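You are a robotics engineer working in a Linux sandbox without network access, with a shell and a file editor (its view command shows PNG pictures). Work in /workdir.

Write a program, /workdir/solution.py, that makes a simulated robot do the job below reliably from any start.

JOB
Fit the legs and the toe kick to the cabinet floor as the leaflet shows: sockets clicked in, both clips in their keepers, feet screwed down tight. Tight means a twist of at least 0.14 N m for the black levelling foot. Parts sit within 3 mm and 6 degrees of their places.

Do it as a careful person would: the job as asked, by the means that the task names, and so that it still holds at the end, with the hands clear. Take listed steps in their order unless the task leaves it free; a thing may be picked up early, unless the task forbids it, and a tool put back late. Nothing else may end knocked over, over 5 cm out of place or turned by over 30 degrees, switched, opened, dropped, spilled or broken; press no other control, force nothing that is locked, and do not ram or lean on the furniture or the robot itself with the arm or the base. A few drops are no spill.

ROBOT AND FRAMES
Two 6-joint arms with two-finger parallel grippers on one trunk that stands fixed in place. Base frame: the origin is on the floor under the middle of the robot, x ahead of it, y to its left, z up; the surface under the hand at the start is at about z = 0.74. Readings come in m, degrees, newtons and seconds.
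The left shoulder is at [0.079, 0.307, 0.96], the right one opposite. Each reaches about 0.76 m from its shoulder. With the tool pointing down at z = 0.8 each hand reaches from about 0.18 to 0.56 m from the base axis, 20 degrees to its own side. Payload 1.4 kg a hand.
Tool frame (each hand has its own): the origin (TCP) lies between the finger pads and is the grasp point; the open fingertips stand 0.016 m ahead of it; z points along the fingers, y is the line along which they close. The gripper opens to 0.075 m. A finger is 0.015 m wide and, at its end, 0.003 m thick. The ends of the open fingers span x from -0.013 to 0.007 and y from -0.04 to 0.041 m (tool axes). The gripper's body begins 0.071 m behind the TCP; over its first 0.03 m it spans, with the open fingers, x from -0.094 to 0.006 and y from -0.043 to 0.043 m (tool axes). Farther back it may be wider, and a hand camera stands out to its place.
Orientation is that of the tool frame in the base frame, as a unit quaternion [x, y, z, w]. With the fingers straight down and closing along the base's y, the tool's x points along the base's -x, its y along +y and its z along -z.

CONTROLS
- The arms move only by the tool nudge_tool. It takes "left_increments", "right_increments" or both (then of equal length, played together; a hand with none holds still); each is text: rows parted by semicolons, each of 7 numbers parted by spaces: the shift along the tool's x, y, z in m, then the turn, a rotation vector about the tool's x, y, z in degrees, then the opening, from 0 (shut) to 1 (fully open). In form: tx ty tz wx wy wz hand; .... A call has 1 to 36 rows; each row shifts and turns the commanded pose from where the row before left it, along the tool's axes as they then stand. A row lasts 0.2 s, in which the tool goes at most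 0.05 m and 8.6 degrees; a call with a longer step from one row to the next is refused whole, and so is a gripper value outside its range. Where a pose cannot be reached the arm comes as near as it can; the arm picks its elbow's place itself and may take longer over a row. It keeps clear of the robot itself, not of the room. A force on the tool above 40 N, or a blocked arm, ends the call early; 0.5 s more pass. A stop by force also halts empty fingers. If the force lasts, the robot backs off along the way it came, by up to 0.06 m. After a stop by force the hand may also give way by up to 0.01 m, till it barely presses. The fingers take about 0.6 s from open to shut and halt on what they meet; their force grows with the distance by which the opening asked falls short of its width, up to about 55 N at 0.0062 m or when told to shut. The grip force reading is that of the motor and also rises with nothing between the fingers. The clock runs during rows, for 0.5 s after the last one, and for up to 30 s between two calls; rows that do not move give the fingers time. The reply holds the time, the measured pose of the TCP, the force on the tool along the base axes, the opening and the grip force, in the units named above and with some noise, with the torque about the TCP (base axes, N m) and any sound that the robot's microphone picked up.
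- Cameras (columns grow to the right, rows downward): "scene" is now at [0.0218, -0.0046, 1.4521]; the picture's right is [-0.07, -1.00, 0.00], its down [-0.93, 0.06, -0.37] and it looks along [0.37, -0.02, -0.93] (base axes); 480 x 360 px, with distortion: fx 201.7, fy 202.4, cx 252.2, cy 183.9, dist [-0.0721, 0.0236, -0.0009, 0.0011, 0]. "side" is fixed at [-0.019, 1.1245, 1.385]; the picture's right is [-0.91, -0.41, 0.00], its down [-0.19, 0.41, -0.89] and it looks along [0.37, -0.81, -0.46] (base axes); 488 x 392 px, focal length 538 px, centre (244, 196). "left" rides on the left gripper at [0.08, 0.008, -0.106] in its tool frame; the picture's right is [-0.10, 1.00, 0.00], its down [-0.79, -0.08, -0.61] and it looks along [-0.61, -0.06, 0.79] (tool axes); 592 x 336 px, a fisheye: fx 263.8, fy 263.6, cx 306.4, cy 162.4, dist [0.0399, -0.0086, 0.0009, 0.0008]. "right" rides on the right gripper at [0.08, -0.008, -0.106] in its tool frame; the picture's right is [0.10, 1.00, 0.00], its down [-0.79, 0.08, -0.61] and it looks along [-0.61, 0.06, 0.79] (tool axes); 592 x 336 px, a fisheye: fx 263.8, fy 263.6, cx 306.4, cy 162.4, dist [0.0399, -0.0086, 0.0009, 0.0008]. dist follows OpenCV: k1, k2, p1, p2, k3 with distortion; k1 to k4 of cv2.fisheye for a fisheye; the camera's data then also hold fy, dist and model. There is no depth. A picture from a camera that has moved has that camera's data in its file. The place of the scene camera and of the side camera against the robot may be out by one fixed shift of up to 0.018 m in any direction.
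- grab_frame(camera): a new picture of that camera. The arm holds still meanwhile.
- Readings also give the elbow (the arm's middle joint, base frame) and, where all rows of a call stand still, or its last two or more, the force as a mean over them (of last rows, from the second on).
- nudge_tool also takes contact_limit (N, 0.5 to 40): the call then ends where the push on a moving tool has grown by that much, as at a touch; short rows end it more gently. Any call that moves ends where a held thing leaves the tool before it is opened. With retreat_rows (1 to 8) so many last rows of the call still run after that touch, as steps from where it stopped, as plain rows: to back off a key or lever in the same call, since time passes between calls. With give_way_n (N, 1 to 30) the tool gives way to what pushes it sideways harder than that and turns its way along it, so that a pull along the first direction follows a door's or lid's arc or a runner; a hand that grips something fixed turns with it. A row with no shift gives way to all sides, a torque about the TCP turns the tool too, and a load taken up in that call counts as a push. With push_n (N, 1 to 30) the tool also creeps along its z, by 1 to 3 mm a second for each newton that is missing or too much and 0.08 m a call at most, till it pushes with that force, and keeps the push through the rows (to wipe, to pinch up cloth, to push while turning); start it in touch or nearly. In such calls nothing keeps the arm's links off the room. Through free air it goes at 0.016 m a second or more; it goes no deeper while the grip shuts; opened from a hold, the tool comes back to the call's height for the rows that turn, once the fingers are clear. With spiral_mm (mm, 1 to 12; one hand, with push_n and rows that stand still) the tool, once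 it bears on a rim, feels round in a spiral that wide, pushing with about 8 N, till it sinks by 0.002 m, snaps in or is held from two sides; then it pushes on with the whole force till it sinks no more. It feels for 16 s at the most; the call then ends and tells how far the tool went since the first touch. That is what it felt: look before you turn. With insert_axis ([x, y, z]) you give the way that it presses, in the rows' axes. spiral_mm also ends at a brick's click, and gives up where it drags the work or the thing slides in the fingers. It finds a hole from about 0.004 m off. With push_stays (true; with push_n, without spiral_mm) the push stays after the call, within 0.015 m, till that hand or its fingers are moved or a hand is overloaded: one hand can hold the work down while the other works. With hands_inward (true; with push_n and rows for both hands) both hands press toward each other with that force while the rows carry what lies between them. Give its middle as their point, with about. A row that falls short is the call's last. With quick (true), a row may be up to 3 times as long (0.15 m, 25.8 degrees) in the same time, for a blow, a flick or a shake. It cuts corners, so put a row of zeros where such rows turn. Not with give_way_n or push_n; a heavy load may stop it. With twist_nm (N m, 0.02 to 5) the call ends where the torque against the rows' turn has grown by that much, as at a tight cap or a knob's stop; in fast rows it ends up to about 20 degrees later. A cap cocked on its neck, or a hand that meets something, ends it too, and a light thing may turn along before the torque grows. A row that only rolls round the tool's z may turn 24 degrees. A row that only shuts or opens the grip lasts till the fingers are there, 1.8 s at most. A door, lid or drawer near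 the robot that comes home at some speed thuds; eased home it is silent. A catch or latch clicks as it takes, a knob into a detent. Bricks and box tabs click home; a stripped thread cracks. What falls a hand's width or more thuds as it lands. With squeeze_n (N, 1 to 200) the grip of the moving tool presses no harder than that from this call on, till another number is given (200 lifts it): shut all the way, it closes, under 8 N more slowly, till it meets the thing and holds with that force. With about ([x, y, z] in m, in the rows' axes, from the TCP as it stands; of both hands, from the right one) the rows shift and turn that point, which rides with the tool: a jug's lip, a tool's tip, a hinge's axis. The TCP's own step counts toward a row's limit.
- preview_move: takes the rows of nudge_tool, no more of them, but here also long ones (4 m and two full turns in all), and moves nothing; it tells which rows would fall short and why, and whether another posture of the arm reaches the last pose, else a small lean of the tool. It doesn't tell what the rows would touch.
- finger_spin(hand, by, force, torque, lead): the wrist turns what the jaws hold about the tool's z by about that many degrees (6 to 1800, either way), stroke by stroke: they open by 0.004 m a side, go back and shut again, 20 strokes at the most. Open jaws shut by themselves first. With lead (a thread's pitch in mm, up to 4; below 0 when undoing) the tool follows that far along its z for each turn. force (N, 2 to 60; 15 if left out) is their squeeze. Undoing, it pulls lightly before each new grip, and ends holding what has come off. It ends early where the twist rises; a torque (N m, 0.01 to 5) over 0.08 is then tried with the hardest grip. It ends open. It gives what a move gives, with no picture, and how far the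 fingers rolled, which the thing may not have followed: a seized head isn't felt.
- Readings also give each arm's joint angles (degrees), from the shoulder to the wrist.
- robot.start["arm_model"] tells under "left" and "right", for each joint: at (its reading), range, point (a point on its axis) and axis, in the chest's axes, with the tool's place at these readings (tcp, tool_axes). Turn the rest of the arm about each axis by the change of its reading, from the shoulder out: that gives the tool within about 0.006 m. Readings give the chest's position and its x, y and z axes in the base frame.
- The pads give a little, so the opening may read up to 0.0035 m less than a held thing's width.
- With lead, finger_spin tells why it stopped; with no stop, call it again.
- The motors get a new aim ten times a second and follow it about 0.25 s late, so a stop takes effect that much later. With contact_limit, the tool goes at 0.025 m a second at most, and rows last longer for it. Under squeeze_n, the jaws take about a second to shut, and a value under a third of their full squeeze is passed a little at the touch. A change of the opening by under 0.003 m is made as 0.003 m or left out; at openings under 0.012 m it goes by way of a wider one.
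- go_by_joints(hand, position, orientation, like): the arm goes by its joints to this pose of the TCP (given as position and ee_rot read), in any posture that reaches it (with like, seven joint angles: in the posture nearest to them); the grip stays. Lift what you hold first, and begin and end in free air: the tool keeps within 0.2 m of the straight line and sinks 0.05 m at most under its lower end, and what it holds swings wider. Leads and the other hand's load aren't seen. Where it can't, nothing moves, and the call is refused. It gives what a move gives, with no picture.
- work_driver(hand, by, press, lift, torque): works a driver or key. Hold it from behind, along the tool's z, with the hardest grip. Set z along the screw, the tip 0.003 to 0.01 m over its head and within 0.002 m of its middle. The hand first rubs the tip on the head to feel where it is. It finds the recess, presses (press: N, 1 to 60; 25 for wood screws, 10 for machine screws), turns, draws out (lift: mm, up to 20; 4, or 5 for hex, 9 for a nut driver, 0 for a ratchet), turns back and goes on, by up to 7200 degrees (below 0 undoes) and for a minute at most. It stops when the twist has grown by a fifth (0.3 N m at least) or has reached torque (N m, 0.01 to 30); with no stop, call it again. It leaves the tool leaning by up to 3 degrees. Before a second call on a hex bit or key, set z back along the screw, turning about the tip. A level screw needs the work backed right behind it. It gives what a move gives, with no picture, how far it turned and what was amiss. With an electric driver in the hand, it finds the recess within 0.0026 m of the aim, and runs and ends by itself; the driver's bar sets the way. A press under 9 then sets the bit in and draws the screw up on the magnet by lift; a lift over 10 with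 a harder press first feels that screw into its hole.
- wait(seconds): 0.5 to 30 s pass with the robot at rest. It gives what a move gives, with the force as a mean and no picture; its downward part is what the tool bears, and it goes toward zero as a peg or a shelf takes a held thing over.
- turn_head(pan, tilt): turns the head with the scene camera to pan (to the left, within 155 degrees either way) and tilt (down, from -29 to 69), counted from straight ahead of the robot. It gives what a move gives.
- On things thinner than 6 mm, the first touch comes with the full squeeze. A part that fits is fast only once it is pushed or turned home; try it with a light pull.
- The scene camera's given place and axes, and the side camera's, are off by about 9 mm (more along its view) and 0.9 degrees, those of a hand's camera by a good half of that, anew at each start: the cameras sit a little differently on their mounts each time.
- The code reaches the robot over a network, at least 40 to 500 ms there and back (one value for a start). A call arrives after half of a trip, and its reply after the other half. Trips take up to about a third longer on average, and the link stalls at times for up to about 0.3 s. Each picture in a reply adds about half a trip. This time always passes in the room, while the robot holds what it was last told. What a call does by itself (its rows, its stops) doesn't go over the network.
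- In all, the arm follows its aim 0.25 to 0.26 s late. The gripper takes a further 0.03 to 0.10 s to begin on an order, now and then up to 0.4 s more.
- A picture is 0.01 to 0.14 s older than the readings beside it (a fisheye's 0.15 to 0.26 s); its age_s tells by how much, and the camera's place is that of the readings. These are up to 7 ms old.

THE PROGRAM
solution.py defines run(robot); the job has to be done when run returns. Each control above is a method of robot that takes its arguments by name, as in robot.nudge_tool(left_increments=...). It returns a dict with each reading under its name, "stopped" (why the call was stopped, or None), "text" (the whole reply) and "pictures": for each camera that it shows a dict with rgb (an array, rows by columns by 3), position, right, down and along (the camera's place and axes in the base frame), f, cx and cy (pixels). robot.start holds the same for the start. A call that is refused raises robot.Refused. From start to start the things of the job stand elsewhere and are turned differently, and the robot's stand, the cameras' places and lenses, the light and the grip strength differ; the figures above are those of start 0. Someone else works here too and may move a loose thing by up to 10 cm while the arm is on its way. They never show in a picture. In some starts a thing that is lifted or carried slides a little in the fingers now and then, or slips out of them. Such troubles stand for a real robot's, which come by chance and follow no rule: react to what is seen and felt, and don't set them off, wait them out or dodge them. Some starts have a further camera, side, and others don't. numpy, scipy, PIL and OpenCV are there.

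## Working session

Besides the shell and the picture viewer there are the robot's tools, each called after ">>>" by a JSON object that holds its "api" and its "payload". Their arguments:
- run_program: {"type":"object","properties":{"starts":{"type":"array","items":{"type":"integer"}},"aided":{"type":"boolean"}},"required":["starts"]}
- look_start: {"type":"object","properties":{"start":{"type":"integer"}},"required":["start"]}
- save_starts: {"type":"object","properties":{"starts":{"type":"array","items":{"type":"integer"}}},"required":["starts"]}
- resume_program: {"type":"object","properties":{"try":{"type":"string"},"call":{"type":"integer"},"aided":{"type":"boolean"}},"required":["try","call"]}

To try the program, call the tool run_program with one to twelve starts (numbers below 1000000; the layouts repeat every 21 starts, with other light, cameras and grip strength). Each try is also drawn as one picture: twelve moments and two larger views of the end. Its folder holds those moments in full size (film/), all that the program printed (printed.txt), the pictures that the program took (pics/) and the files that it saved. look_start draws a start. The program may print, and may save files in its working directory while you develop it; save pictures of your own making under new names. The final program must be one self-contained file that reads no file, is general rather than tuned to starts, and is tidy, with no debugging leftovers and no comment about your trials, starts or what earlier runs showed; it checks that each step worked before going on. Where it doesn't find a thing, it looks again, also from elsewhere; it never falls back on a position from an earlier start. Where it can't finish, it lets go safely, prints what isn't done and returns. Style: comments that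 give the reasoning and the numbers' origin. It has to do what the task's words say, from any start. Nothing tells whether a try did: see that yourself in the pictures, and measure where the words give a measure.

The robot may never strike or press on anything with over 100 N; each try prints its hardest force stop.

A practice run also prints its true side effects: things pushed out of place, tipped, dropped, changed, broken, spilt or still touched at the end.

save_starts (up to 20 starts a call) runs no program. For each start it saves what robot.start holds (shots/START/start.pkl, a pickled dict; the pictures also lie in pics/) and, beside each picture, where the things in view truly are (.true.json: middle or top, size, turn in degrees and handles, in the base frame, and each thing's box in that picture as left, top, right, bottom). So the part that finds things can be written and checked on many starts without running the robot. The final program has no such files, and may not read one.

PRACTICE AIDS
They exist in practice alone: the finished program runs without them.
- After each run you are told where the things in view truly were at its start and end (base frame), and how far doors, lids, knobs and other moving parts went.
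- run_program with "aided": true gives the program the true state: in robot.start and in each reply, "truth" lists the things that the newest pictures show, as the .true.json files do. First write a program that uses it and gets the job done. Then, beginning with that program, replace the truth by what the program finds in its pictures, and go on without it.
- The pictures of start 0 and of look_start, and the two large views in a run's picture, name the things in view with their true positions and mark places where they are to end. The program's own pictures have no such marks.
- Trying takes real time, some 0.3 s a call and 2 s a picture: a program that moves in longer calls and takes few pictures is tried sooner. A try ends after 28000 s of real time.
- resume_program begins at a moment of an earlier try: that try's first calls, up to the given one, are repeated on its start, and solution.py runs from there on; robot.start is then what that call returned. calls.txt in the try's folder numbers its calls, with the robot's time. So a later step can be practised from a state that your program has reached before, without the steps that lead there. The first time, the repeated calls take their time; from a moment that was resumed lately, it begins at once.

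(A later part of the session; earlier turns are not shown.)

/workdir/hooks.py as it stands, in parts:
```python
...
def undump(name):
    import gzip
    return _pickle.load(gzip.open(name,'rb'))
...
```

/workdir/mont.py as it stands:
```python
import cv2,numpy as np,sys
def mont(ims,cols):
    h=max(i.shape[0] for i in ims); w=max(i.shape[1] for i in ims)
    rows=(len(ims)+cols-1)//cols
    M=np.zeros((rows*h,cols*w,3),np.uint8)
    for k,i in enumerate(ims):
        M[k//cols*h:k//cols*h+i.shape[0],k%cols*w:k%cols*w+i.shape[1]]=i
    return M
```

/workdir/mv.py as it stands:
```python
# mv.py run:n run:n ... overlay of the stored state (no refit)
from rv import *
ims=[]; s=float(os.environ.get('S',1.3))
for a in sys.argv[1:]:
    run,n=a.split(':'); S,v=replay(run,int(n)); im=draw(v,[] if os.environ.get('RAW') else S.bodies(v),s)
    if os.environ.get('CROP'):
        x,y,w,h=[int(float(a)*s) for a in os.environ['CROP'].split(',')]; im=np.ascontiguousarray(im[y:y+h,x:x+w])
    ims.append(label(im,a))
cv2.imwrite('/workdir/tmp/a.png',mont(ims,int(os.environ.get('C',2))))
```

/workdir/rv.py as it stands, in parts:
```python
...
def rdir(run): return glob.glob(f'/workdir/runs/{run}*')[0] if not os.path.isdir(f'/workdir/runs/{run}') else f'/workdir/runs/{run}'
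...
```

>>> {"api": "run_program", "payload": {"starts": [13,14,15,16,17,18,19,20], "aided": true}}

```text
start 13: the program ran to its end; ended at 132 s after 44 calls; force stops 0; side effects: none; picture: runs/038_start13/film.png
truly, at the start (base frame, m): cabinet floor panel middle [0.519, 0.038, 0.749], turned -92.0 degrees; grey cabinet leg middle [0.701, 0.109, 0.779], turned -44.0 degrees; grey cabinet leg middle [0.455, 0.277, 0.779], turned 101.0 degrees; grey cabinet leg middle [0.302, -0.113, 0.779], turned 120.0 degrees; grey cabinet leg middle [0.478, -0.425, 0.779], turned -69.0 degrees; blue toe kick clip middle [0.532, 0.324, 0.75], turned -22.0 degrees; blue toe kick clip middle [0.569, -0.458, 0.75], turned -22.0 degrees; brown toe kick board middle [0.308, 0.133, 0.782], turned -94.0 degrees; black leg socket middle [0.382, -0.353, 0.756], turned -138.0 degrees; black levelling foot middle [0.407, 0.514, 0.755], turned -73.0 degrees; black leg socket middle [0.502, -0.345, 0.756], turned -33.0 degrees; black levelling foot middle [0.514, 0.49, 0.755], turned 76.0 degrees; black leg socket middle [0.694, -0.119, 0.756], turned -67.0 degrees; black levelling foot middle [0.378, 0.281, 0.755], turned 176.0 degrees; black leg socket middle [0.763, -0.252, 0.756], turned -4.0 degrees; black levelling foot middle [0.679, 0.341, 0.755], turned -70.0 degrees
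truly, at the end (base frame, m): cabinet floor panel middle [0.519, 0.038, 0.749], turned -92.0 degrees; grey cabinet leg middle [0.701, 0.109, 0.779], turned -44.0 degrees; grey cabinet leg middle [0.455, 0.277, 0.779], turned 101.0 degrees; grey cabinet leg middle [0.302, -0.113, 0.779], turned 120.0 degrees; grey cabinet leg middle [0.478, -0.425, 0.779], turned -69.0 degrees; blue toe kick clip middle [0.532, 0.324, 0.75], turned -22.0 degrees; blue toe kick clip middle [0.569, -0.458, 0.75], turned -22.0 degrees; brown toe kick board middle [0.308, 0.133, 0.782], turned -94.0 degrees; black leg socket middle [0.382, -0.353, 0.756], turned -138.0 degrees; black levelling foot middle [0.407, 0.514, 0.755], turned -73.0 degrees; black leg socket middle [0.502, -0.345, 0.756], turned -33.0 degrees; black levelling foot middle [0.514, 0.49, 0.755], turned 76.0 degrees; black leg socket middle [0.694, -0.119, 0.756], turned -67.0 degrees; black levelling foot middle [0.378, 0.281, 0.755], turned 176.0 degrees; black leg socket middle [0.763, -0.252, 0.756], turned -4.0 degrees; black levelling foot middle [0.679, 0.341, 0.755], turned -70.0 degrees

start 14: the program ran to its end; ended at 112 s after 49 calls; force stops 0; side effects: none; picture: runs/038_start14/film.png
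truly, at the start (base frame, m): cabinet floor panel middle [0.525, 0.102, 0.749], turned 85.0 degrees; grey cabinet leg middle [0.599, 0.424, 0.779], turned -3.0 degrees; grey cabinet leg middle [0.626, 0.346, 0.779], turned -67.0 degrees; grey cabinet leg middle [0.312, -0.148, 0.779], turned 110.0 degrees; grey cabinet leg middle [0.49, -0.349, 0.779], turned 51.0 degrees; blue toe kick clip middle [0.804, 0.373, 0.75], turned 98.0 degrees; blue toe kick clip middle [0.697, -0.261, 0.75], turned 129.0 degrees; brown toe kick board middle [0.319, 0.113, 0.782], turned -84.0 degrees; black leg socket middle [0.406, -0.33, 0.756], turned -36.0 degrees; black levelling foot middle [0.387, 0.352, 0.755], turned 163.0 degrees; black leg socket middle [0.781, -0.167, 0.756], turned -1.0 degrees; black levelling foot middle [0.557, 0.572, 0.755], turned 68.0 degrees; black leg socket middle [0.556, -0.393, 0.756], turned 94.0 degrees; black levelling foot middle [0.532, 0.367, 0.755], turned -141.0 degrees; black leg socket middle [0.595, -0.258, 0.758], turned 94.0 degrees; black levelling foot middle [0.406, 0.578, 0.755], turned 65.0 degrees
truly, at the end (base frame, m): cabinet floor panel middle [0.525, 0.102, 0.749], turned 85.0 degrees; grey cabinet leg middle [0.599, 0.424, 0.779], turned -3.0 degrees; grey cabinet leg middle [0.626, 0.346, 0.779], turned -67.0 degrees; grey cabinet leg middle [0.312, -0.148, 0.779], turned 110.0 degrees; grey cabinet leg middle [0.49, -0.349, 0.779], turned 51.0 degrees; blue toe kick clip middle [0.804, 0.373, 0.75], turned 98.0 degrees; blue toe kick clip middle [0.697, -0.261, 0.75], turned 129.0 degrees; brown toe kick board middle [0.319, 0.113, 0.782], turned -84.0 degrees; black leg socket middle [0.406, -0.33, 0.756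], turned -36.0 degrees; black levelling foot middle [0.387, 0.352, 0.755], turned 163.0 degrees; black leg socket middle [0.781, -0.167, 0.756], turned -1.0 degrees; black levelling foot middle [0.557, 0.572, 0.755], turned 68.0 degrees; black leg socket middle [0.556, -0.393, 0.756], turned 94.0 degrees; black levelling foot middle [0.532, 0.367, 0.755], turned -141.0 degrees; black leg socket middle [0.595, -0.258, 0.758], turned 94.0 degrees; black levelling foot middle [0.406, 0.578, 0.755], turned 65.0 degrees

start 15: the program ran to its end; ended at 124 s after 49 calls; force stops 0; side effects: none; picture: runs/038_start15/film.png
truly, at the start (base frame, m): cabinet floor panel middle [0.458, 0.022, 0.749], turned -94.0 degrees; grey cabinet leg middle [0.528, 0.327, 0.779], turned -11.0 degrees; grey cabinet leg middle [0.258, 0.303, 0.779], turned 81.0 degrees; grey cabinet leg middle [0.63, -0.233, 0.779], turned 66.0 degrees; grey cabinet leg middle [0.262, -0.215, 0.779], turned 78.0 degrees; blue toe kick clip middle [0.449, 0.527, 0.75], turned -50.0 degrees; blue toe kick clip middle [0.569, -0.35, 0.75], turned 166.0 degrees; brown toe kick board middle [0.269, 0.045, 0.782], turned -98.0 degrees; black leg socket middle [0.437, -0.349, 0.756], turned 36.0 degrees; black levelling foot middle [0.344, 0.514, 0.755], turned -122.0 degrees; black leg socket middle [0.277, -0.344, 0.756], turned -84.0 degrees; black levelling foot middle [0.419, 0.295, 0.755], turned 76.0 degrees; black leg socket middle [0.641, -0.024, 0.756], turned 77.0 degrees; black levelling foot middle [0.678, 0.304, 0.755], turned 118.0 degrees; black leg socket middle [0.659, -0.354, 0.756], turned -126.0 degrees; black levelling foot middle [0.642, 0.205, 0.755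], turned 100.0 degrees
truly, at the end (base frame, m): cabinet floor panel middle [0.458, 0.022, 0.749], turned -94.0 degrees; grey cabinet leg middle [0.528, 0.327, 0.779], turned -11.0 degrees; grey cabinet leg middle [0.258, 0.303, 0.779], turned 81.0 degrees; grey cabinet leg middle [0.63, -0.233, 0.779], turned 66.0 degrees; grey cabinet leg middle [0.262, -0.215, 0.779], turned 78.0 degrees; blue toe kick clip middle [0.449, 0.527, 0.75], turned -50.0 degrees; blue toe kick clip middle [0.569, -0.35, 0.75], turned 166.0 degrees; brown toe kick board middle [0.269, 0.045, 0.782], turned -98.0 degrees; black leg socket middle [0.437, -0.349, 0.756], turned 36.0 degrees; black levelling foot middle [0.344, 0.514, 0.755], turned -122.0 degrees; black leg socket middle [0.277, -0.344, 0.756], turned -84.0 degrees; black levelling foot middle [0.419, 0.295, 0.755], turned 76.0 degrees; black leg socket middle [0.641, -0.024, 0.756], turned 77.0 degrees; black levelling foot middle [0.678, 0.304, 0.755], turned 118.0 degrees; black leg socket middle [0.659, -0.354, 0.756], turned -126.0 degrees; black levelling foot middle [0.642, 0.205, 0.755], turned 100.0 degrees

start 16: the program ran to its end; ended at 106 s after 46 calls; force stops 0; side effects: none; picture: runs/038_start16/film.png
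truly, at the start (base frame, m): cabinet floor panel middle [0.462, -0.073, 0.749], turned -85.0 degrees; grey cabinet leg middle [0.366, 0.399, 0.779], turned 158.0 degrees; grey cabinet leg middle [0.306, 0.393, 0.779], turned -170.0 degrees; grey cabinet leg middle [0.265, -0.397, 0.779], turned -120.0 degrees; grey cabinet leg middle [0.341, -0.466, 0.779], turned -137.0 degrees; blue toe kick clip middle [0.651, 0.279, 0.75], turned -124.0 degrees; blue toe kick clip middle [0.442, -0.477, 0.75], turned -47.0 degrees; brown toe kick board middle [0.275, 0.079, 0.782], turned -84.0 degrees; black leg socket middle [0.342, -0.395, 0.756], turned -178.0 degrees; black levelling foot middle [0.454, 0.456, 0.755], turned -144.0 degrees; black leg socket middle [0.263, -0.242, 0.756], turned -74.0 degrees; black levelling foot middle [0.357, 0.256, 0.755], turned 10.0 degrees; black leg socket middle [0.559, -0.526, 0.756], turned 69.0 degrees; black levelling foot middle [0.564, 0.228, 0.755], turned 79.0 degrees; black leg socket middle [0.739, -0.431, 0.756], turned 51.0 degrees; black levelling foot middle [0.655, 0.373, 0.755], turned -60.0 degrees
truly, at the end (base frame, m): cabinet floor panel middle [0.462, -0.073, 0.749], turned -85.0 degrees; grey cabinet leg middle [0.366, 0.399, 0.779], turned 158.0 degrees; grey cabinet leg middle [0.306, 0.393, 0.779], turned -170.0 degrees; grey cabinet leg middle [0.265, -0.397, 0.779], turned -120.0 degrees; grey cabinet leg middle [0.341, -0.466, 0.779], turned -137.0 degrees; blue toe kick clip middle [0.651, 0.279, 0.75], turned -124.0 degrees; blue toe kick clip middle [0.442, -0.477, 0.75], turned -47.0 degrees; brown toe kick board middle [0.275, 0.079, 0.782], turned -84.0 degrees; black leg socket middle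 [0.342, -0.395, 0.756], turned -178.0 degrees; black levelling foot middle [0.454, 0.456, 0.755], turned -144.0 degrees; black leg socket middle [0.263, -0.242, 0.756], turned -74.0 degrees; black levelling foot middle [0.357, 0.256, 0.755], turned 10.0 degrees; black leg socket middle [0.559, -0.526, 0.756], turned 69.0 degrees; black levelling foot middle [0.564, 0.228, 0.755], turned 79.0 degrees; black leg socket middle [0.739, -0.431, 0.756], turned 51.0 degrees; black levelling foot middle [0.655, 0.373, 0.755], turned -60.0 degrees

start 17: the program ran to its end; ended at 132 s after 49 calls; force stops 0; side effects: none; picture: runs/038_start17/film.png
truly, at the start (base frame, m): cabinet floor panel middle [0.41, 0.09, 0.749], turned -90.0 degrees; grey cabinet leg middle [0.236, 0.587, 0.779], turned 38.0 degrees; grey cabinet leg middle [0.572, 0.215, 0.779], turned -115.0 degrees; grey cabinet leg middle [0.414, -0.376, 0.779], turned 52.0 degrees; grey cabinet leg middle [0.502, -0.37, 0.779], turned 119.0 degrees; blue toe kick clip middle [0.501, 0.351, 0.75], turned 89.0 degrees; blue toe kick clip middle [0.672, -0.252, 0.75], turned -11.0 degrees; brown toe kick board middle [0.244, 0.056, 0.782], turned 93.0 degrees; black leg socket middle [0.325, -0.396, 0.756], turned 66.0 degrees; black levelling foot middle [0.321, 0.572, 0.755], turned 126.0 degrees; black leg socket middle [0.218, -0.211, 0.756], turned 46.0 degrees; black levelling foot middle [0.399, 0.352, 0.755], turned 126.0 degrees; black leg socket middle [0.573, -0.064, 0.756], turned -94.0 degrees; black levelling foot middle [0.681, 0.36, 0.755], turned -6.0 degrees; black leg socket middle [0.549, -0.26, 0.756], turned 57.0 degrees; black levelling foot middle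 [0.602, 0.408, 0.755], turned 64.0 degrees
truly, at the end (base frame, m): cabinet floor panel middle [0.41, 0.09, 0.749], turned -90.0 degrees; grey cabinet leg middle [0.236, 0.587, 0.779], turned 38.0 degrees; grey cabinet leg middle [0.572, 0.215, 0.779], turned -115.0 degrees; grey cabinet leg middle [0.414, -0.376, 0.779], turned 52.0 degrees; grey cabinet leg middle [0.502, -0.37, 0.779], turned 119.0 degrees; blue toe kick clip middle [0.501, 0.351, 0.75], turned 89.0 degrees; blue toe kick clip middle [0.672, -0.252, 0.75], turned -11.0 degrees; brown toe kick board middle [0.244, 0.056, 0.782], turned 93.0 degrees; black leg socket middle [0.325, -0.396, 0.756], turned 66.0 degrees; black levelling foot middle [0.321, 0.572, 0.755], turned 126.0 degrees; black leg socket middle [0.218, -0.211, 0.756], turned 46.0 degrees; black levelling foot middle [0.399, 0.352, 0.755], turned 126.0 degrees; black leg socket middle [0.573, -0.064, 0.756], turned -94.0 degrees; black levelling foot middle [0.681, 0.36, 0.755], turned -6.0 degrees; black leg socket middle [0.549, -0.26, 0.756], turned 57.0 degrees; black levelling foot middle [0.602, 0.408, 0.755], turned 64.0 degrees

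start 18: the program ran to its end; ended at 114 s after 43 calls; force stops 0; side effects: none; picture: runs/038_start18/film.png
truly, at the start (base frame, m): cabinet floor panel middle [0.41, 0.04, 0.749], turned -90.0 degrees; grey cabinet leg middle [0.196, 0.421, 0.779], turned -167.0 degrees; grey cabinet leg middle [0.674, 0.411, 0.779], turned -47.0 degrees; grey cabinet leg middle [0.365, -0.298, 0.779], turned 169.0 degrees; grey cabinet leg middle [0.24, -0.173, 0.779], turned -56.0 degrees; blue toe kick clip middle [0.456, 0.356, 0.75], turned 139.0 degrees; blue toe kick clip middle [0.709, -0.275, 0.75], turned -18.0 degrees; brown toe kick board middle [0.188, 0.118, 0.782], turned -88.0 degrees; black leg socket middle [0.211, -0.245, 0.756], turned -21.0 degrees; black levelling foot middle [0.562, 0.518, 0.755], turned -169.0 degrees; black leg socket middle [0.592, -0.073, 0.756], turned -82.0 degrees; black levelling foot middle [0.269, 0.299, 0.755], turned -104.0 degrees; black leg socket middle [0.259, -0.419, 0.756], turned -39.0 degrees; black levelling foot middle [0.225, 0.505, 0.755], turned 146.0 degrees; black leg socket middle [0.534, -0.448, 0.756], turned -52.0 degrees; black levelling foot middle [0.629, 0.288, 0.755], turned -67.0 degrees
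truly, at the end (base frame, m): cabinet floor panel middle [0.41, 0.04, 0.749], turned -90.0 degrees; grey cabinet leg middle [0.196, 0.421, 0.779], turned -167.0 degrees; grey cabinet leg middle [0.674, 0.411, 0.779], turned -47.0 degrees; grey cabinet leg middle [0.365, -0.298, 0.779], turned 169.0 degrees; grey cabinet leg middle [0.24, -0.173, 0.779], turned -56.0 degrees; blue toe kick clip middle [0.456, 0.356, 0.75], turned 139.0 degrees; blue toe kick clip middle [0.709, -0.275, 0.75], turned -18.0 degrees; brown toe kick board middle [0.188, 0.118, 0.782], turned -88.0 degrees; black leg socket middle [0.211, -0.245, 0.756], turned -21.0 degrees; black levelling foot middle [0.562, 0.518, 0.755], turned -169.0 degrees; black leg socket middle [0.592, -0.073, 0.756], turned -82.0 degrees; black levelling foot middle [0.269, 0.299, 0.755], turned -104.0 degrees; black leg socket middle [0.259, -0.419, 0.756], turned -39.0 degrees; black levelling foot middle [0.225, 0.505, 0.755], turned 146.0 degrees; black leg socket middle [0.534, -0.448, 0.756], turned -52.0 degrees; black levelling foot middle [0.629, 0.288, 0.755], turned -67.0 degrees

start 19: the program ran to its end; ended at 118 s after 43 calls; force stops 0; side effects: none; picture: runs/038_start19/film.png
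truly, at the start (base frame, m): cabinet floor panel middle [0.414, -0.046, 0.749], turned -90.0 degrees; grey cabinet leg middle [0.442, 0.24, 0.779], turned -31.0 degrees; grey cabinet leg middle [0.655, 0.257, 0.779], turned 145.0 degrees; grey cabinet leg middle [0.408, -0.43, 0.779], turned -70.0 degrees; grey cabinet leg middle [0.3, -0.491, 0.779], turned -155.0 degrees; blue toe kick clip middle [0.578, 0.042, 0.75], turned -10.0 degrees; blue toe kick clip middle [0.518, -0.528, 0.75], turned 68.0 degrees; brown toe kick board middle [0.23, 0.058, 0.782], turned -91.0 degrees; black leg socket middle [0.253, -0.406, 0.756], turned 101.0 degrees; black levelling foot middle [0.193, 0.315, 0.755], turned 105.0 degrees; black leg socket middle [0.209, -0.204, 0.756], turned -45.0 degrees; black levelling foot middle [0.516, 0.222, 0.755], turned -78.0 degrees; black leg socket middle [0.624, -0.374, 0.756], turned 52.0 degrees; black levelling foot middle [0.606, 0.389, 0.755], turned -119.0 degrees; black leg socket middle [0.497, -0.411, 0.756], turned 141.0 degrees; black levelling foot middle [0.386, 0.41, 0.755], turned -64.0 degrees
truly, at the end (base frame, m): cabinet floor panel middle [0.414, -0.046, 0.749], turned -90.0 degrees; grey cabinet leg middle [0.442, 0.24, 0.779], turned -31.0 degrees; grey cabinet leg middle [0.655, 0.257, 0.779], turned 145.0 degrees; grey cabinet leg middle [0.408, -0.43, 0.779], turned -70.0 degrees; grey cabinet leg middle [0.3, -0.491, 0.779], turned -155.0 degrees; blue toe kick clip middle [0.578, 0.042, 0.75], turned -10.0 degrees; blue toe kick clip middle [0.518, -0.528, 0.75], turned 68.0 degrees; brown toe kick board middle [0.23, 0.058, 0.782], turned -91.0 degrees; black leg socket middle [0.253, -0.406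, 0.756], turned 101.0 degrees; black levelling foot middle [0.193, 0.315, 0.755], turned 105.0 degrees; black leg socket middle [0.209, -0.204, 0.756], turned -45.0 degrees; black levelling foot middle [0.516, 0.222, 0.755], turned -78.0 degrees; black leg socket middle [0.624, -0.374, 0.756], turned 52.0 degrees; black levelling foot middle [0.606, 0.389, 0.755], turned -119.0 degrees; black leg socket middle [0.497, -0.411, 0.756], turned 141.0 degrees; black levelling foot middle [0.386, 0.41, 0.755], turned -64.0 degrees
ning), opening, rest=2)
    ~~~~~~~~~~~^^^^^^^^^^^^^^^^^^^^^^^^^^^^^^^^^^^^^^^^^^^^
  File "solution.py", line 1451, in follow
    raise Trouble(f"the {self.name} arm was stopped on its way: {reply['stopped'] or 'out of reach'}")
<run_path>.Trouble: the left arm was stopped on its way: out of reach

start 20: the program ran to its end; ended at 119 s after 43 calls; force stops 0; side effects: none; picture: runs/038_start20/film.png
truly, at the start (base frame, m): cabinet floor panel middle [0.541, -0.022, 0.749], turned 92.0 degrees; grey cabinet leg middle [0.608, 0.3, 0.779], turned 86.0 degrees; grey cabinet leg middle [0.38, 0.072, 0.779], turned 17.0 degrees; grey cabinet leg middle [0.283, -0.195, 0.779], turned -81.0 degrees; grey cabinet leg middle [0.464, -0.384, 0.779], turned -31.0 degrees; blue toe kick clip middle [0.437, 0.237, 0.75], turned 117.0 degrees; blue toe kick clip middle [0.278, -0.354, 0.75], turned -67.0 degrees; brown toe kick board middle [0.302, 0.067, 0.782], turned -88.0 degrees; black leg socket middle [0.254, -0.442, 0.756], turned -70.0 degrees; black levelling foot middle [0.475, 0.441, 0.755], turned -5.0 degrees; black leg socket middle [0.594, -0.373, 0.756], turned -48.0 degrees; black levelling foot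 middle [0.348, 0.443, 0.755], turned 112.0 degrees; black leg socket middle [0.374, -0.209, 0.758], turned 96.0 degrees; black levelling foot middle [0.271, 0.308, 0.755], turned 103.0 degrees; black leg socket middle [0.521, -0.475, 0.756], turned 30.0 degrees; black levelling foot middle [0.615, 0.441, 0.755], turned 114.0 degrees
truly, at the end (base frame, m): cabinet floor panel middle [0.541, -0.022, 0.749], turned 92.0 degrees; grey cabinet leg middle [0.608, 0.3, 0.779], turned 86.0 degrees; grey cabinet leg middle [0.38, 0.072, 0.779], turned 17.0 degrees; grey cabinet leg middle [0.283, -0.195, 0.779], turned -81.0 degrees; grey cabinet leg middle [0.464, -0.384, 0.779], turned -31.0 degrees; blue toe kick clip middle [0.437, 0.237, 0.75], turned 117.0 degrees; blue toe kick clip middle [0.278, -0.354, 0.75], turned -67.0 degrees; brown toe kick board middle [0.302, 0.067, 0.782], turned -88.0 degrees; black leg socket middle [0.254, -0.442, 0.756], turned -70.0 degrees; black levelling foot middle [0.475, 0.441, 0.755], turned -5.0 degrees; black leg socket middle [0.594, -0.373, 0.756], turned -48.0 degrees; black levelling foot middle [0.348, 0.443, 0.755], turned 112.0 degrees; black leg socket middle [0.374, -0.209, 0.758], turned 96.0 degrees; black levelling foot middle [0.271, 0.308, 0.755], turned 103.0 degrees; black leg socket middle [0.521, -0.475, 0.756], turned 30.0 degrees; black levelling foot middle [0.615, 0.441, 0.755], turned 114.0 degrees
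```

```bash
cd /workdir; for d in runs/038_*; do echo "== $d"; grep -E "== survey|Trouble|call [0-9]+ nudge" $d/log.txt | sed 's/  */ /g; s/\[ /[/g; s/ \]/]/g; s/ t0\/0//g; s/ d0\.[0-9]*//g' | cut -c1-520; done; tail -22 runs/038_start19/log.txt | cut -c1-200
```

```text
== runs/038_start13
 110 == survey panel err [-2.3 -0.4 -0.2] 0.3 13 ['leg', 'foot'] toe kick [0 0 1] y-0; socket [-2 1 1] y-0; leg [-5 2 4] y11; clip [-3 0 3] y-1; socket [-2 2 2] y0; socket [-2 0 0] y-0 t1/0; socket [-5 1 0] y1 t1/0; leg [-2 1 1] y9; clip [-1 -1 2] y-1; foot [-2 0 8] y0; leg [-1 0 1] y-4; foot [-1 -5 5] y0; foot [-3 -4 4] y0
== runs/038_start14
 109 == survey panel err [1.2 -0.5 -0.] 0.1 15 [] toe kick [1 -1 1] y-0; foot [-5 2 3] y0 t45/0; socket [0 0 2] y0; socket [-2 -1 3] y-0 t2/3; clip [0 -1 1] y-1; leg [-2 3 4] y2; socket [0 2 4] y0 t1/0; socket [1 1 -1] y-1; leg [0 0 -1] y-5; leg [-1 -2 3] y-0; leg [-2 -1 2] y-5; foot [-3 -6 6] y0; foot [-3 -2 5] y0; foot [1 -5 5] y0; clip [5 -7 -2] y-25
== runs/038_start15
 114 == survey panel err [-1.3 -20.6 2.2] 0.8 15 [] toe kick [1 -24 2] y1; socket [3 -18 6] y1 t1/0; leg [2 -18 4] y-5; clip [2 -19 7] y2; socket [4 -20 7] y0; socket [6 -23 6] y0 t1/0; leg [4 -23 3] y-4; socket [0 -17 1] y0 t1/0; foot [-9 -18 3] y0; foot [-12 -20 2] y0; foot [-11 -21 7] y0; leg [-5 -21 0] y-5; clip [-8 -21 0] y1; leg [-3 -23 2] y6; foot [-10 -27 4] y0
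== runs/038_start16
 102 == survey panel err [-0.6 2.3 -0.1] -0.4 15 [] toe kick [3 2 -4] y-0 t2/0; socket [-1 4 2] y-0; leg [0 5 1] y-1; clip [1 3 1] y-1; socket [2 3 1] y0 t1/0; socket [1 3 1] y0 t31/31; leg [1 4 1] y-1; socket [1 2 2] y-0; foot [-4 1 3] y0; clip [-2 1 -1] y1; foot [-6 -2 2] y0; foot [-3 2 5] y0; leg [-1 1 0] y-39; leg [-2 0 3] y4; foot [-5 -1 4] y0
== runs/038_start17
 116 == survey panel err [0.7 -0.1 -0.2] -0.0 15 [] toe kick [0 0 1] y-0; socket [-4 5 2] y-1 t30/31; socket [2 3 1] y0; leg [1 2 0] y3; leg [1 2 0] y2; socket [0 0 0] y-0 t1/0; clip [-1 2 -1] y0; socket [2 1 0] y1; leg [-1 0 1] y-3; foot [-7 -2 6] y0; clip [-1 0 2] y-0; foot [-3 0 7] y0; foot [-3 -4 7] y0; foot [-4 -1 4] y0; leg [1 -3 0] y-0
== runs/038_start18
 107 == survey panel err [-0.3 -0.4 -0.1] -0.2 14 ['foot'] toe kick [2 0 0] y0; socket [0 1 0] y-1 t1/0; socket [-1 2 3] y-0 t1/0; leg [-2 1 2] y0; socket [3 2 -1] y-0; clip [1 1 0] y-2; socket [-1 1 4] y-1; leg [1 1 -1] y-7; leg [3 -2 0] y1; foot [0 0 2] y0; leg [2 -1 1] y-9; foot [-1 0 4] y0; foot [0 -5 6] y0; clip [0 -1 1] y0
== runs/038_start19
 118 call 43 nudge_tool {} left hand out of reach, approached as far as the arm can: row 13 (row 13: the arm would meet the robot's body; short by 0.009 m and 0.0 degrees)
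 old(S,pan); tr=truth0(); dump(state(S),'survey.gz'); log('== survey',panel_versus(S,tr),len(S.things),[k.name for k in S.missing()],'; '.join(versus(t,tr) for t in S.things))
 raise Trouble(f"the {self.name} arm was stopped on its way: {reply['stopped'] or 'out of reach'}")
<run_path>.Trouble: the left arm was stopped on its way: out of reach
== runs/038_start20
 112 == survey panel err [-2. -0.1 -0.1] -0.2 14 ['leg'] toe kick [-1 0 1] y1; socket [-2 1 2] y0 t1/0; socket [-2 1 1] y-0 t1/0; socket [-2 1 4] y0; leg [-2 -1 2] y-4; clip [-1 1 1] y-1; socket [0 1 -1] y-0 t3/3; leg [-2 1 1] y16; clip [-3 -1 1] y1; leg [-3 -1 0] y4; foot [-6 -4 2] y0; foot [-2 0 6] y0; foot [-4 -2 3] y0; foot [-7 -3 3] y0
  File "solution.py", line 2453, in <lambda>
    old=getattr(cls,name); setattr(cls,name,lambda *a,**k:g(old,*a,**k))
                                                          ~^^^^^^^^^^^^
  File "solution.py", line 2535, in _
    old(S,pan); tr=truth0(); dump(state(S),'survey.gz'); log('== survey',panel_versus(S,tr),len(S.things),[k.name for k in S.missing()],'; '.join(versus(t,tr) for t in S.things))
    ~~~^^^^^^^
  File "solution.py", line 1646, in begin
    self.inspect()
    ~~~~~~~~~~~~^^
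  File "solution.py", line 1666, in inspect
    for view in self.views(np.mean(near, 0), 0.16, count=1):
                ~~~~~~~~~~^^^^^^^^^^^^^^^^^^^^^^^^^^^^^^^^^
  File "solution.py", line 1616, in views
    arm.travel(pose, FULL_OPENING)
    ~~~~~~~~~~^^^^^^^^^^^^^^^^^^^^
  File "solution.py", line 1542, in travel
    self.follow(self.route(goal, opening), opening, rest=2)
    ~~~~~~~~~~~^^^^^^^^^^^^^^^^^^^^^^^^^^^^^^^^^^^^^^^^^^^^
  File "solution.py", line 1451, in follow
    raise Trouble(f"the {self.name} arm was stopped on its way: {reply['stopped'] or 'out of reach'}")
<run_path>.Trouble: the left arm was stopped on its way: out of reach
```

```bash
cd /workdir; (python3 tp.py 038_start13 038_start14 038_start15 038_start16 > tmp/tp1.txt 2>&1 &  python3 tp.py 038_start17 038_start18 038_start20 > tmp/tp2.txt 2>&1; wait); cat tmp/tp1.txt tmp/tp2.txt | grep -E "=====|FAIL|SCOOP|toe|c1[3-9]|c2" | grep -vE "^(socket|leg|clip|foot) \[[ 0-9-]*\] [lr] c([0-9]|1[0-2])\.[0-9] [^F]*$" | cut -c1-240
```

```text
===== 038_start13 [516.7  37.6] -91.73594690952324
socket [47 -9] r c15.1 w0 lean51 room4 roll-1 -> lean52 room20 roll-33 at [ 50 -34] | r c2.2 w0 lean8 room23 roll53 -> lean7 room20 roll-23 0.3s
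===== 038_start14 [526.2 101.5] 85.05192608657318
socket [44 -2] SCOOP [ 782. -166.  755.] c22.0 w38 lean55 room12 roll99 [-68.9 -40.6  -0. ] | r c16.4 w3 lean45 room12 roll-13 -> lean45 room26 roll-54 at [ 52 -28] | r c2.4 w0 lean8 room18 roll37 -> lean8 room17 roll-44 0.4s
toe kick [63  9] FAIL no hand reaches the seat of the toe kick | [320.1 112.4 783. ] 0.0s
clip [58 23] r c14.2 w0 lean38 room9 roll0 -> lean38 room24 roll-94 at [34  4] | l c5.1 w0 lean22 room23 roll44 -> lean23 room18 roll3 0.8s
clip [56 -3] FAIL no clip can be taken | [809.  365.6 747.6] 0.1s
===== 038_start15 [456.7   1.4] -93.24348034952612
===== 038_start16 [461.4 -70.7] -85.38331274046939
socket [41  6] SCOOP [ 741. -428.  757.] c19.3 w37 lean60 room21 roll95 [-100.     1.1   -0. ] | r c10.1 w0 lean38 room13 roll-24 -> lean38 room18 roll35 at [38 16] | l c2.0 w0 lean0 room28 roll-60 -> lean0 room20 roll37 0.4s
===== 038_start17 [410.7  89.9] -90.00156931299438
===== 038_start18 [409.7  39.6] -90.21871618142971
toe kick [31  4] FAIL no toe kick can be taken | [190.  117.9 782.4] 0.0s
clip [36 -9] r c13.5 w0 lean38 room7 roll17 -> lean38 room15 roll-94 at [48  0] | r c3.6 w0 lean8 room11 roll-39 -> lean7 room27 roll-38 0.7s
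===== 038_start20 [539.  -22.1] 91.80109465979847
toe kick [64 -2] FAIL no hand reaches the seat of the toe kick | [301.4  66.9 782.7] 0.0s
```

```bash
cd /workdir; grep -E "learn|picture" runs/038_start15/log.txt | head -24 | sed 's/  */ /g; s/\[ /[/g; s/ \]/]/g' | cut -c1-170; S=1.6 RAW=1 C=2 python3 mv.py 038_start15:1 038_start13:1 038_start18:1 038_start20:1 | tail -3
```

```text
 4 picture 1 scene call 4
 4 learn base_in q0.60 s0.60 n170 [-26.4 26.2 -4.7] [0.8 1.1 0.3] off 
 6 learn panel_in q0.60 s0.57 n388 [9.5 -6.2 31.5] [0.5 -0.4 -0.] off panel err [-0.9 -23.6 2.3] 1.3
 9 picture 2 left call 7
 10 learn tool_in q0.72 s0.70 n141 [-1.5 6.3 -2.7] [-0.2 0.6 -0.3] off [0. 0. 0. 0. 0. 0.] panel err [-0.9 -23.6 2.3] 1.3
 10 learn panel_in q0.81 s0.78 n464 [-20.9 7.8 2.9] [2.9 1.5 -3.9] off [-0.6 0.3 -0.1 1. -2.2 5.] panel err [-0.9 -22.4 2.2] 1.3
 13 picture 3 left call 10
 13 learn tool_in q0.72 s0.71 n161 [0.1 0.1 0.1] [-0.1 0.3 -0.] off [-0.6 0.3 -0.1 1.2 -2.2 5.] panel err [-0.9 -22.4 2.2] 1.3
 14 learn panel_in q0.90 s0.89 n422 [-3.2 3.2 -1.4] [0. 0.7 0.] off [-0.4 0.3 -0.1 1.4 -2.9 4.6] panel err [-1. -22.4 2.3] 1.3
 17 picture 4 left call 13
 17 learn tool_in q0.64 s0.64 n144 [0.1 0.1 0.1] [-0. 0.1 0.] off [-0.4 0.3 -0.1 1.3 -2.7 4.6] panel err [-1. -22.4 2.3] 1.3
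 18 learn panel_in q0.87 s0.86 n467 [-0.5 -2.9 1.2] [-0.2 -0.4 -0.4] off [-0.3 0.6 -0. 0.8 -2.7 4.8] panel err [-1. -22.3 2.3] 1.2
 23 picture 5 right call 17
 24 learn tool_in q0.64 s0.62 n153 [2.5 -4.2 3.7] [0.3 1.1 0.1] off [0. 0. 0. 0. 0. 0.] panel err [-1. -22.3 2.3] 1.2
 24 learn panel_in q0.91 s0.89 n407 [-4.4 -8.3 -11.5] [-3.5 -1.7 -2.1] off [-0.7 -0.6 -0.1 -2.6 -0.3 2.9] panel err [-0.9 -21.2 2.3] 1.2
 27 picture 6 right call 20
 27 learn tool_in q0.50 s0.49 n102 [-0.1 -0.1 0.3] [-0.1 0.1 -0.] off [-0.7 -0.6 -0.1 -2.6 -0.3 2.9] panel err [-0.9 -21.2 2.3] 1.2
 27 learn panel_in q0.92 s0.91 n414 [-4. -1.1 2.4] [-0.4 0.8 -0.2] off [-0.6 -0.6 -0.1 -2.9 -1.1 2.9] panel err [-0.9 -21.2 2.3] 1.2
 30 picture 7 right call 23
 30 learn tool_in q0.65 s0.65 n133 [0.2 -0.2 -0.2] [-0. 0.2 -0.1] off [-0.6 -0.6 -0.1 -2.9 -0.9 2.8] panel err [-0.9 -21.2 2.2] 1.2
 30 learn panel_in q0.82 s0.80 n334 [1.8 -1.6 -0.7] [-0.4 -1. 0.2] off [-0.4 -0.8 -0.1 -3.3 -0.7 2.1] panel err [-0.9 -21.1 2.3] 1.2
 64 picture 8 right call 26
 64 learn panel_in q0.92 s0.91 n115 [4.5 -4.7 -0.9] [0. -0.3 0.1] off [-0. -0.9 0.1 -3.2 -0.7 1.8] panel err [-1. -21.1 2.3] 1.1
 71 picture 9 right call 29
```

View /workdir/tmp/a.png

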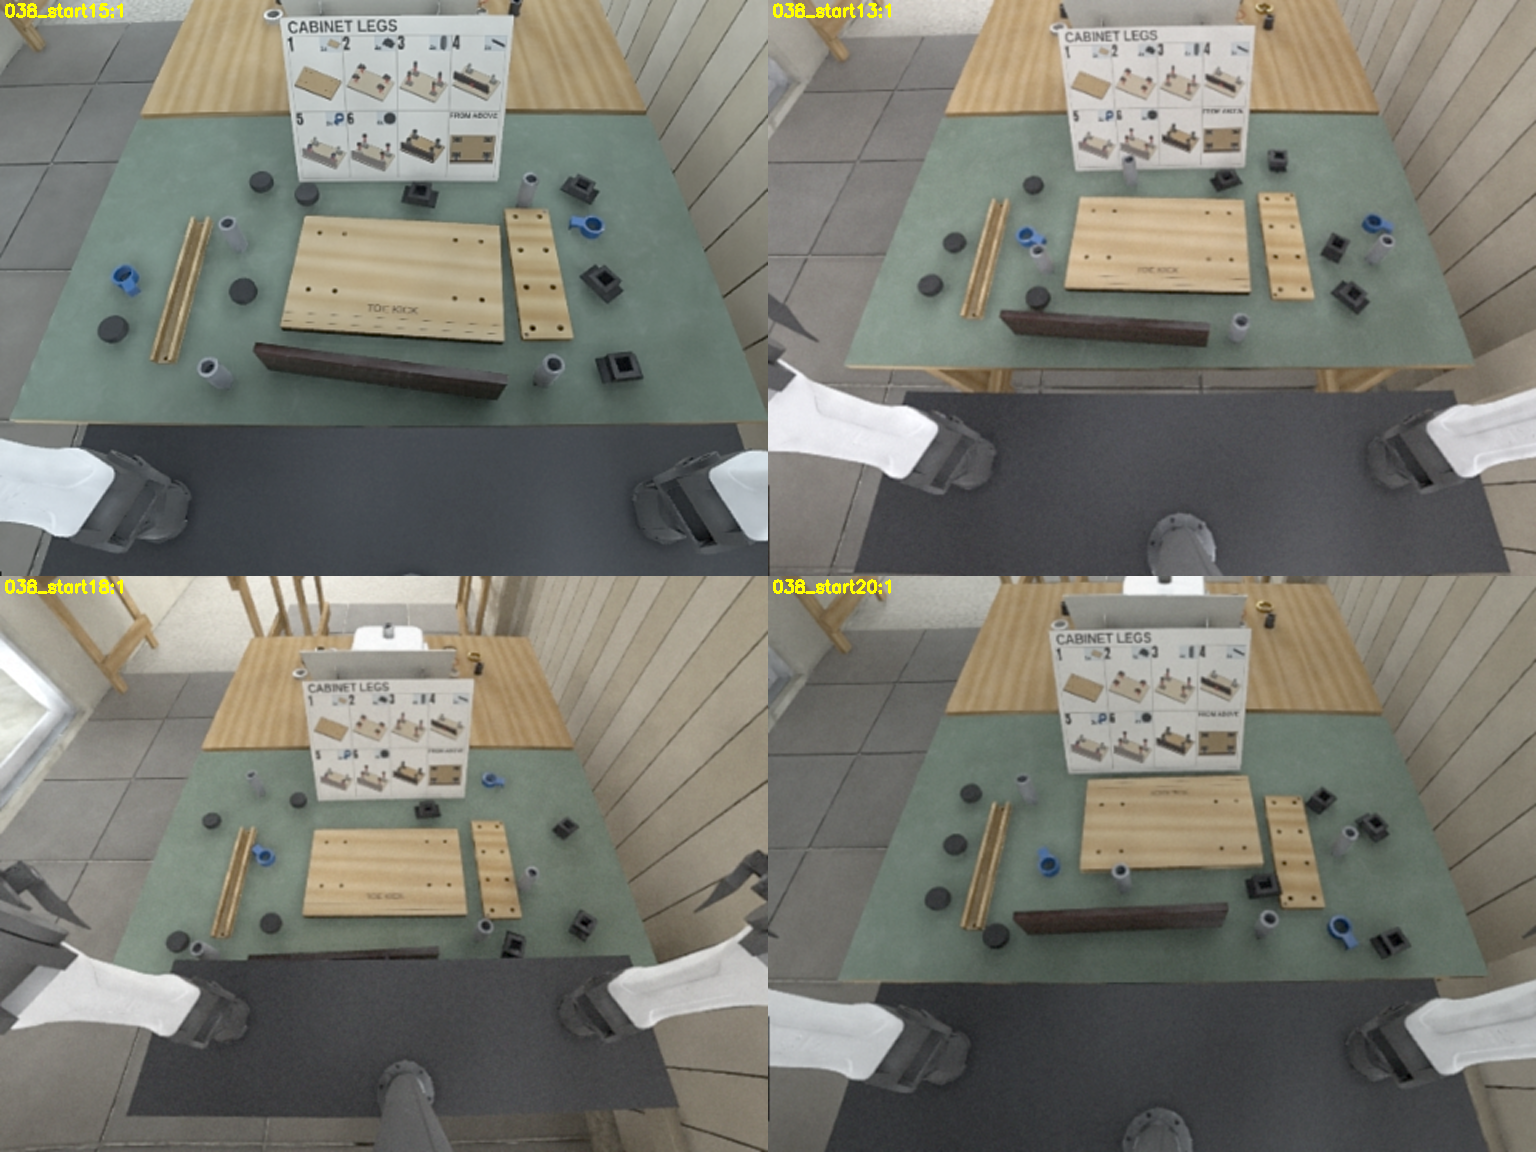

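```bash
cd /workdir; for s in 13 18 20; do echo == $s; grep -E "picture|add|see " runs/038_start$s/log.txt | sed -n '8,60p' | sed 's/  */ /g; s/\[ /[/g; s/ \]/]/g' | cut -c1-110 | awk '/picture/{printf "\n%s %s %s:",$2,$3,$4; next} /add/{printf " +%s %s %s %s",$3,$4,$5,$6; next} {printf " see:%s",$3}' ; echo; done; python3 - <<'EOF'
import sys; sys.path.insert(0,'/workdir')
from rv import *
import rv; rv.log=lambda *a:None
for s in (13,18,20):
    d=undump(rdir('038_start%d'%s)+'/v008.gz')
    print(s,[(k[0][:4],np.round(k[1][:2,3]*1000).astype(int).tolist()) for k in d['state']['things']])
EOF
```

```text
== 13
 +toe kick [2 -1
picture 8 right: +socket [-1 0 1] +leg [-3 1 3] +clip [-3 0 3]
picture 9 right: see:True see:True +socket [-2 2 2]
picture 10 right: +socket [-2 0 0] +socket [-5 1 0]
picture 11 right: see:True +leg [-2 1 1]
picture 12 right: +clip [0 -2 1]
picture 13 left: see:True +foot [-2 0 8] +leg [-1 0 1] +foot [-1 -5 5] +foot [-3 -4 4]
== 18
 +toe kick [3 0
picture 8 right: +socket [0 1 0]
picture 9 right: +socket [-1 2 3] +leg [-1 0 0]
picture 10 right: +socket [3 2 -1] +clip [1 1 0]
picture 11 right: see:True +socket [-1 1 4] +leg [1 1 -1]
picture 12 left: +leg [3 -2 0] +foot [0 0 2]
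picture 13 left: see:True +leg [2 -1 1] +foot [-1 0 4] +foot [0 -5 6] +clip [0 -1 1]
== 20
 +toe kick [0 1
picture 8 right: +socket [-1 1 1] +socket [-1 1 0]
picture 9 right: +socket [-2 1 4] +leg [-2 -1 2] +clip [-1 1 1] +socket [0 1 -1]
picture 10 right: see:True see:True +leg [-2 1 1]
picture 11 right: see:True +leg [-2 0 0] +clip [-2 0 -2]
picture 12 left: +leg [-3 -1 0] +foot [-6 -4 2]
picture 13 left: see:True see:True see:False +foot [-2 0 6] +foot [-4 -2 3] +foot [-7 -3 3]
13 [('toe ', [302, 132]), ('clip', [569, -443]), ('clip', [536, 333]), ('sock', [379, -346]), ('foot', [697, -126]), ('leg', [303, -112]), ('leg', [479, -422]), ('sock', [497, -339]), ('leg', [460, 279]), ('foot', [376, 276]), ('foot', [407, 533]), ('foot', [759, -235]), ('foot', [501, 493]), ('leg', [707, 108])]
18 [('toe ', [185, 117]), ('leg', [199, 415]), ('foot', [267, -419]), ('clip', [447, 346]), ('foot', [608, -76]), ('foot', [232, -232]), ('leg', [367, -293]), ('leg', [244, -172]), ('clip', [704, -260]), ('foot', [210, 500]), ('foot', [254, 296]), ('foot', [518, -448]), ('leg', [663, 399]), ('foot', [623, 269])]
20 [('toe ', [295, 67]), ('clip', [285, -346]), ('sock', [253, -438]), ('sock', [372, -207]), ('clip', [426, 230]), ('foot', [526, -480]), ('leg', [463, -381]), ('foot', [270, 305]), ('leg', [283, -193]), ('leg', [601, 296]), ('leg', [377, 72]), ('foot', [598, -354]), ('foot', [347, 459]), ('foot', [475, 422]), ('foot', [597, 444])]
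```

```bash
cd /workdir; S=1.3 C=2 python3 mv.py 038_start13:12 038_start13:13 038_start18:13 038_start20:12 038_start20:13 038_start14:13 | tail -1
```

```text
(no output)
```

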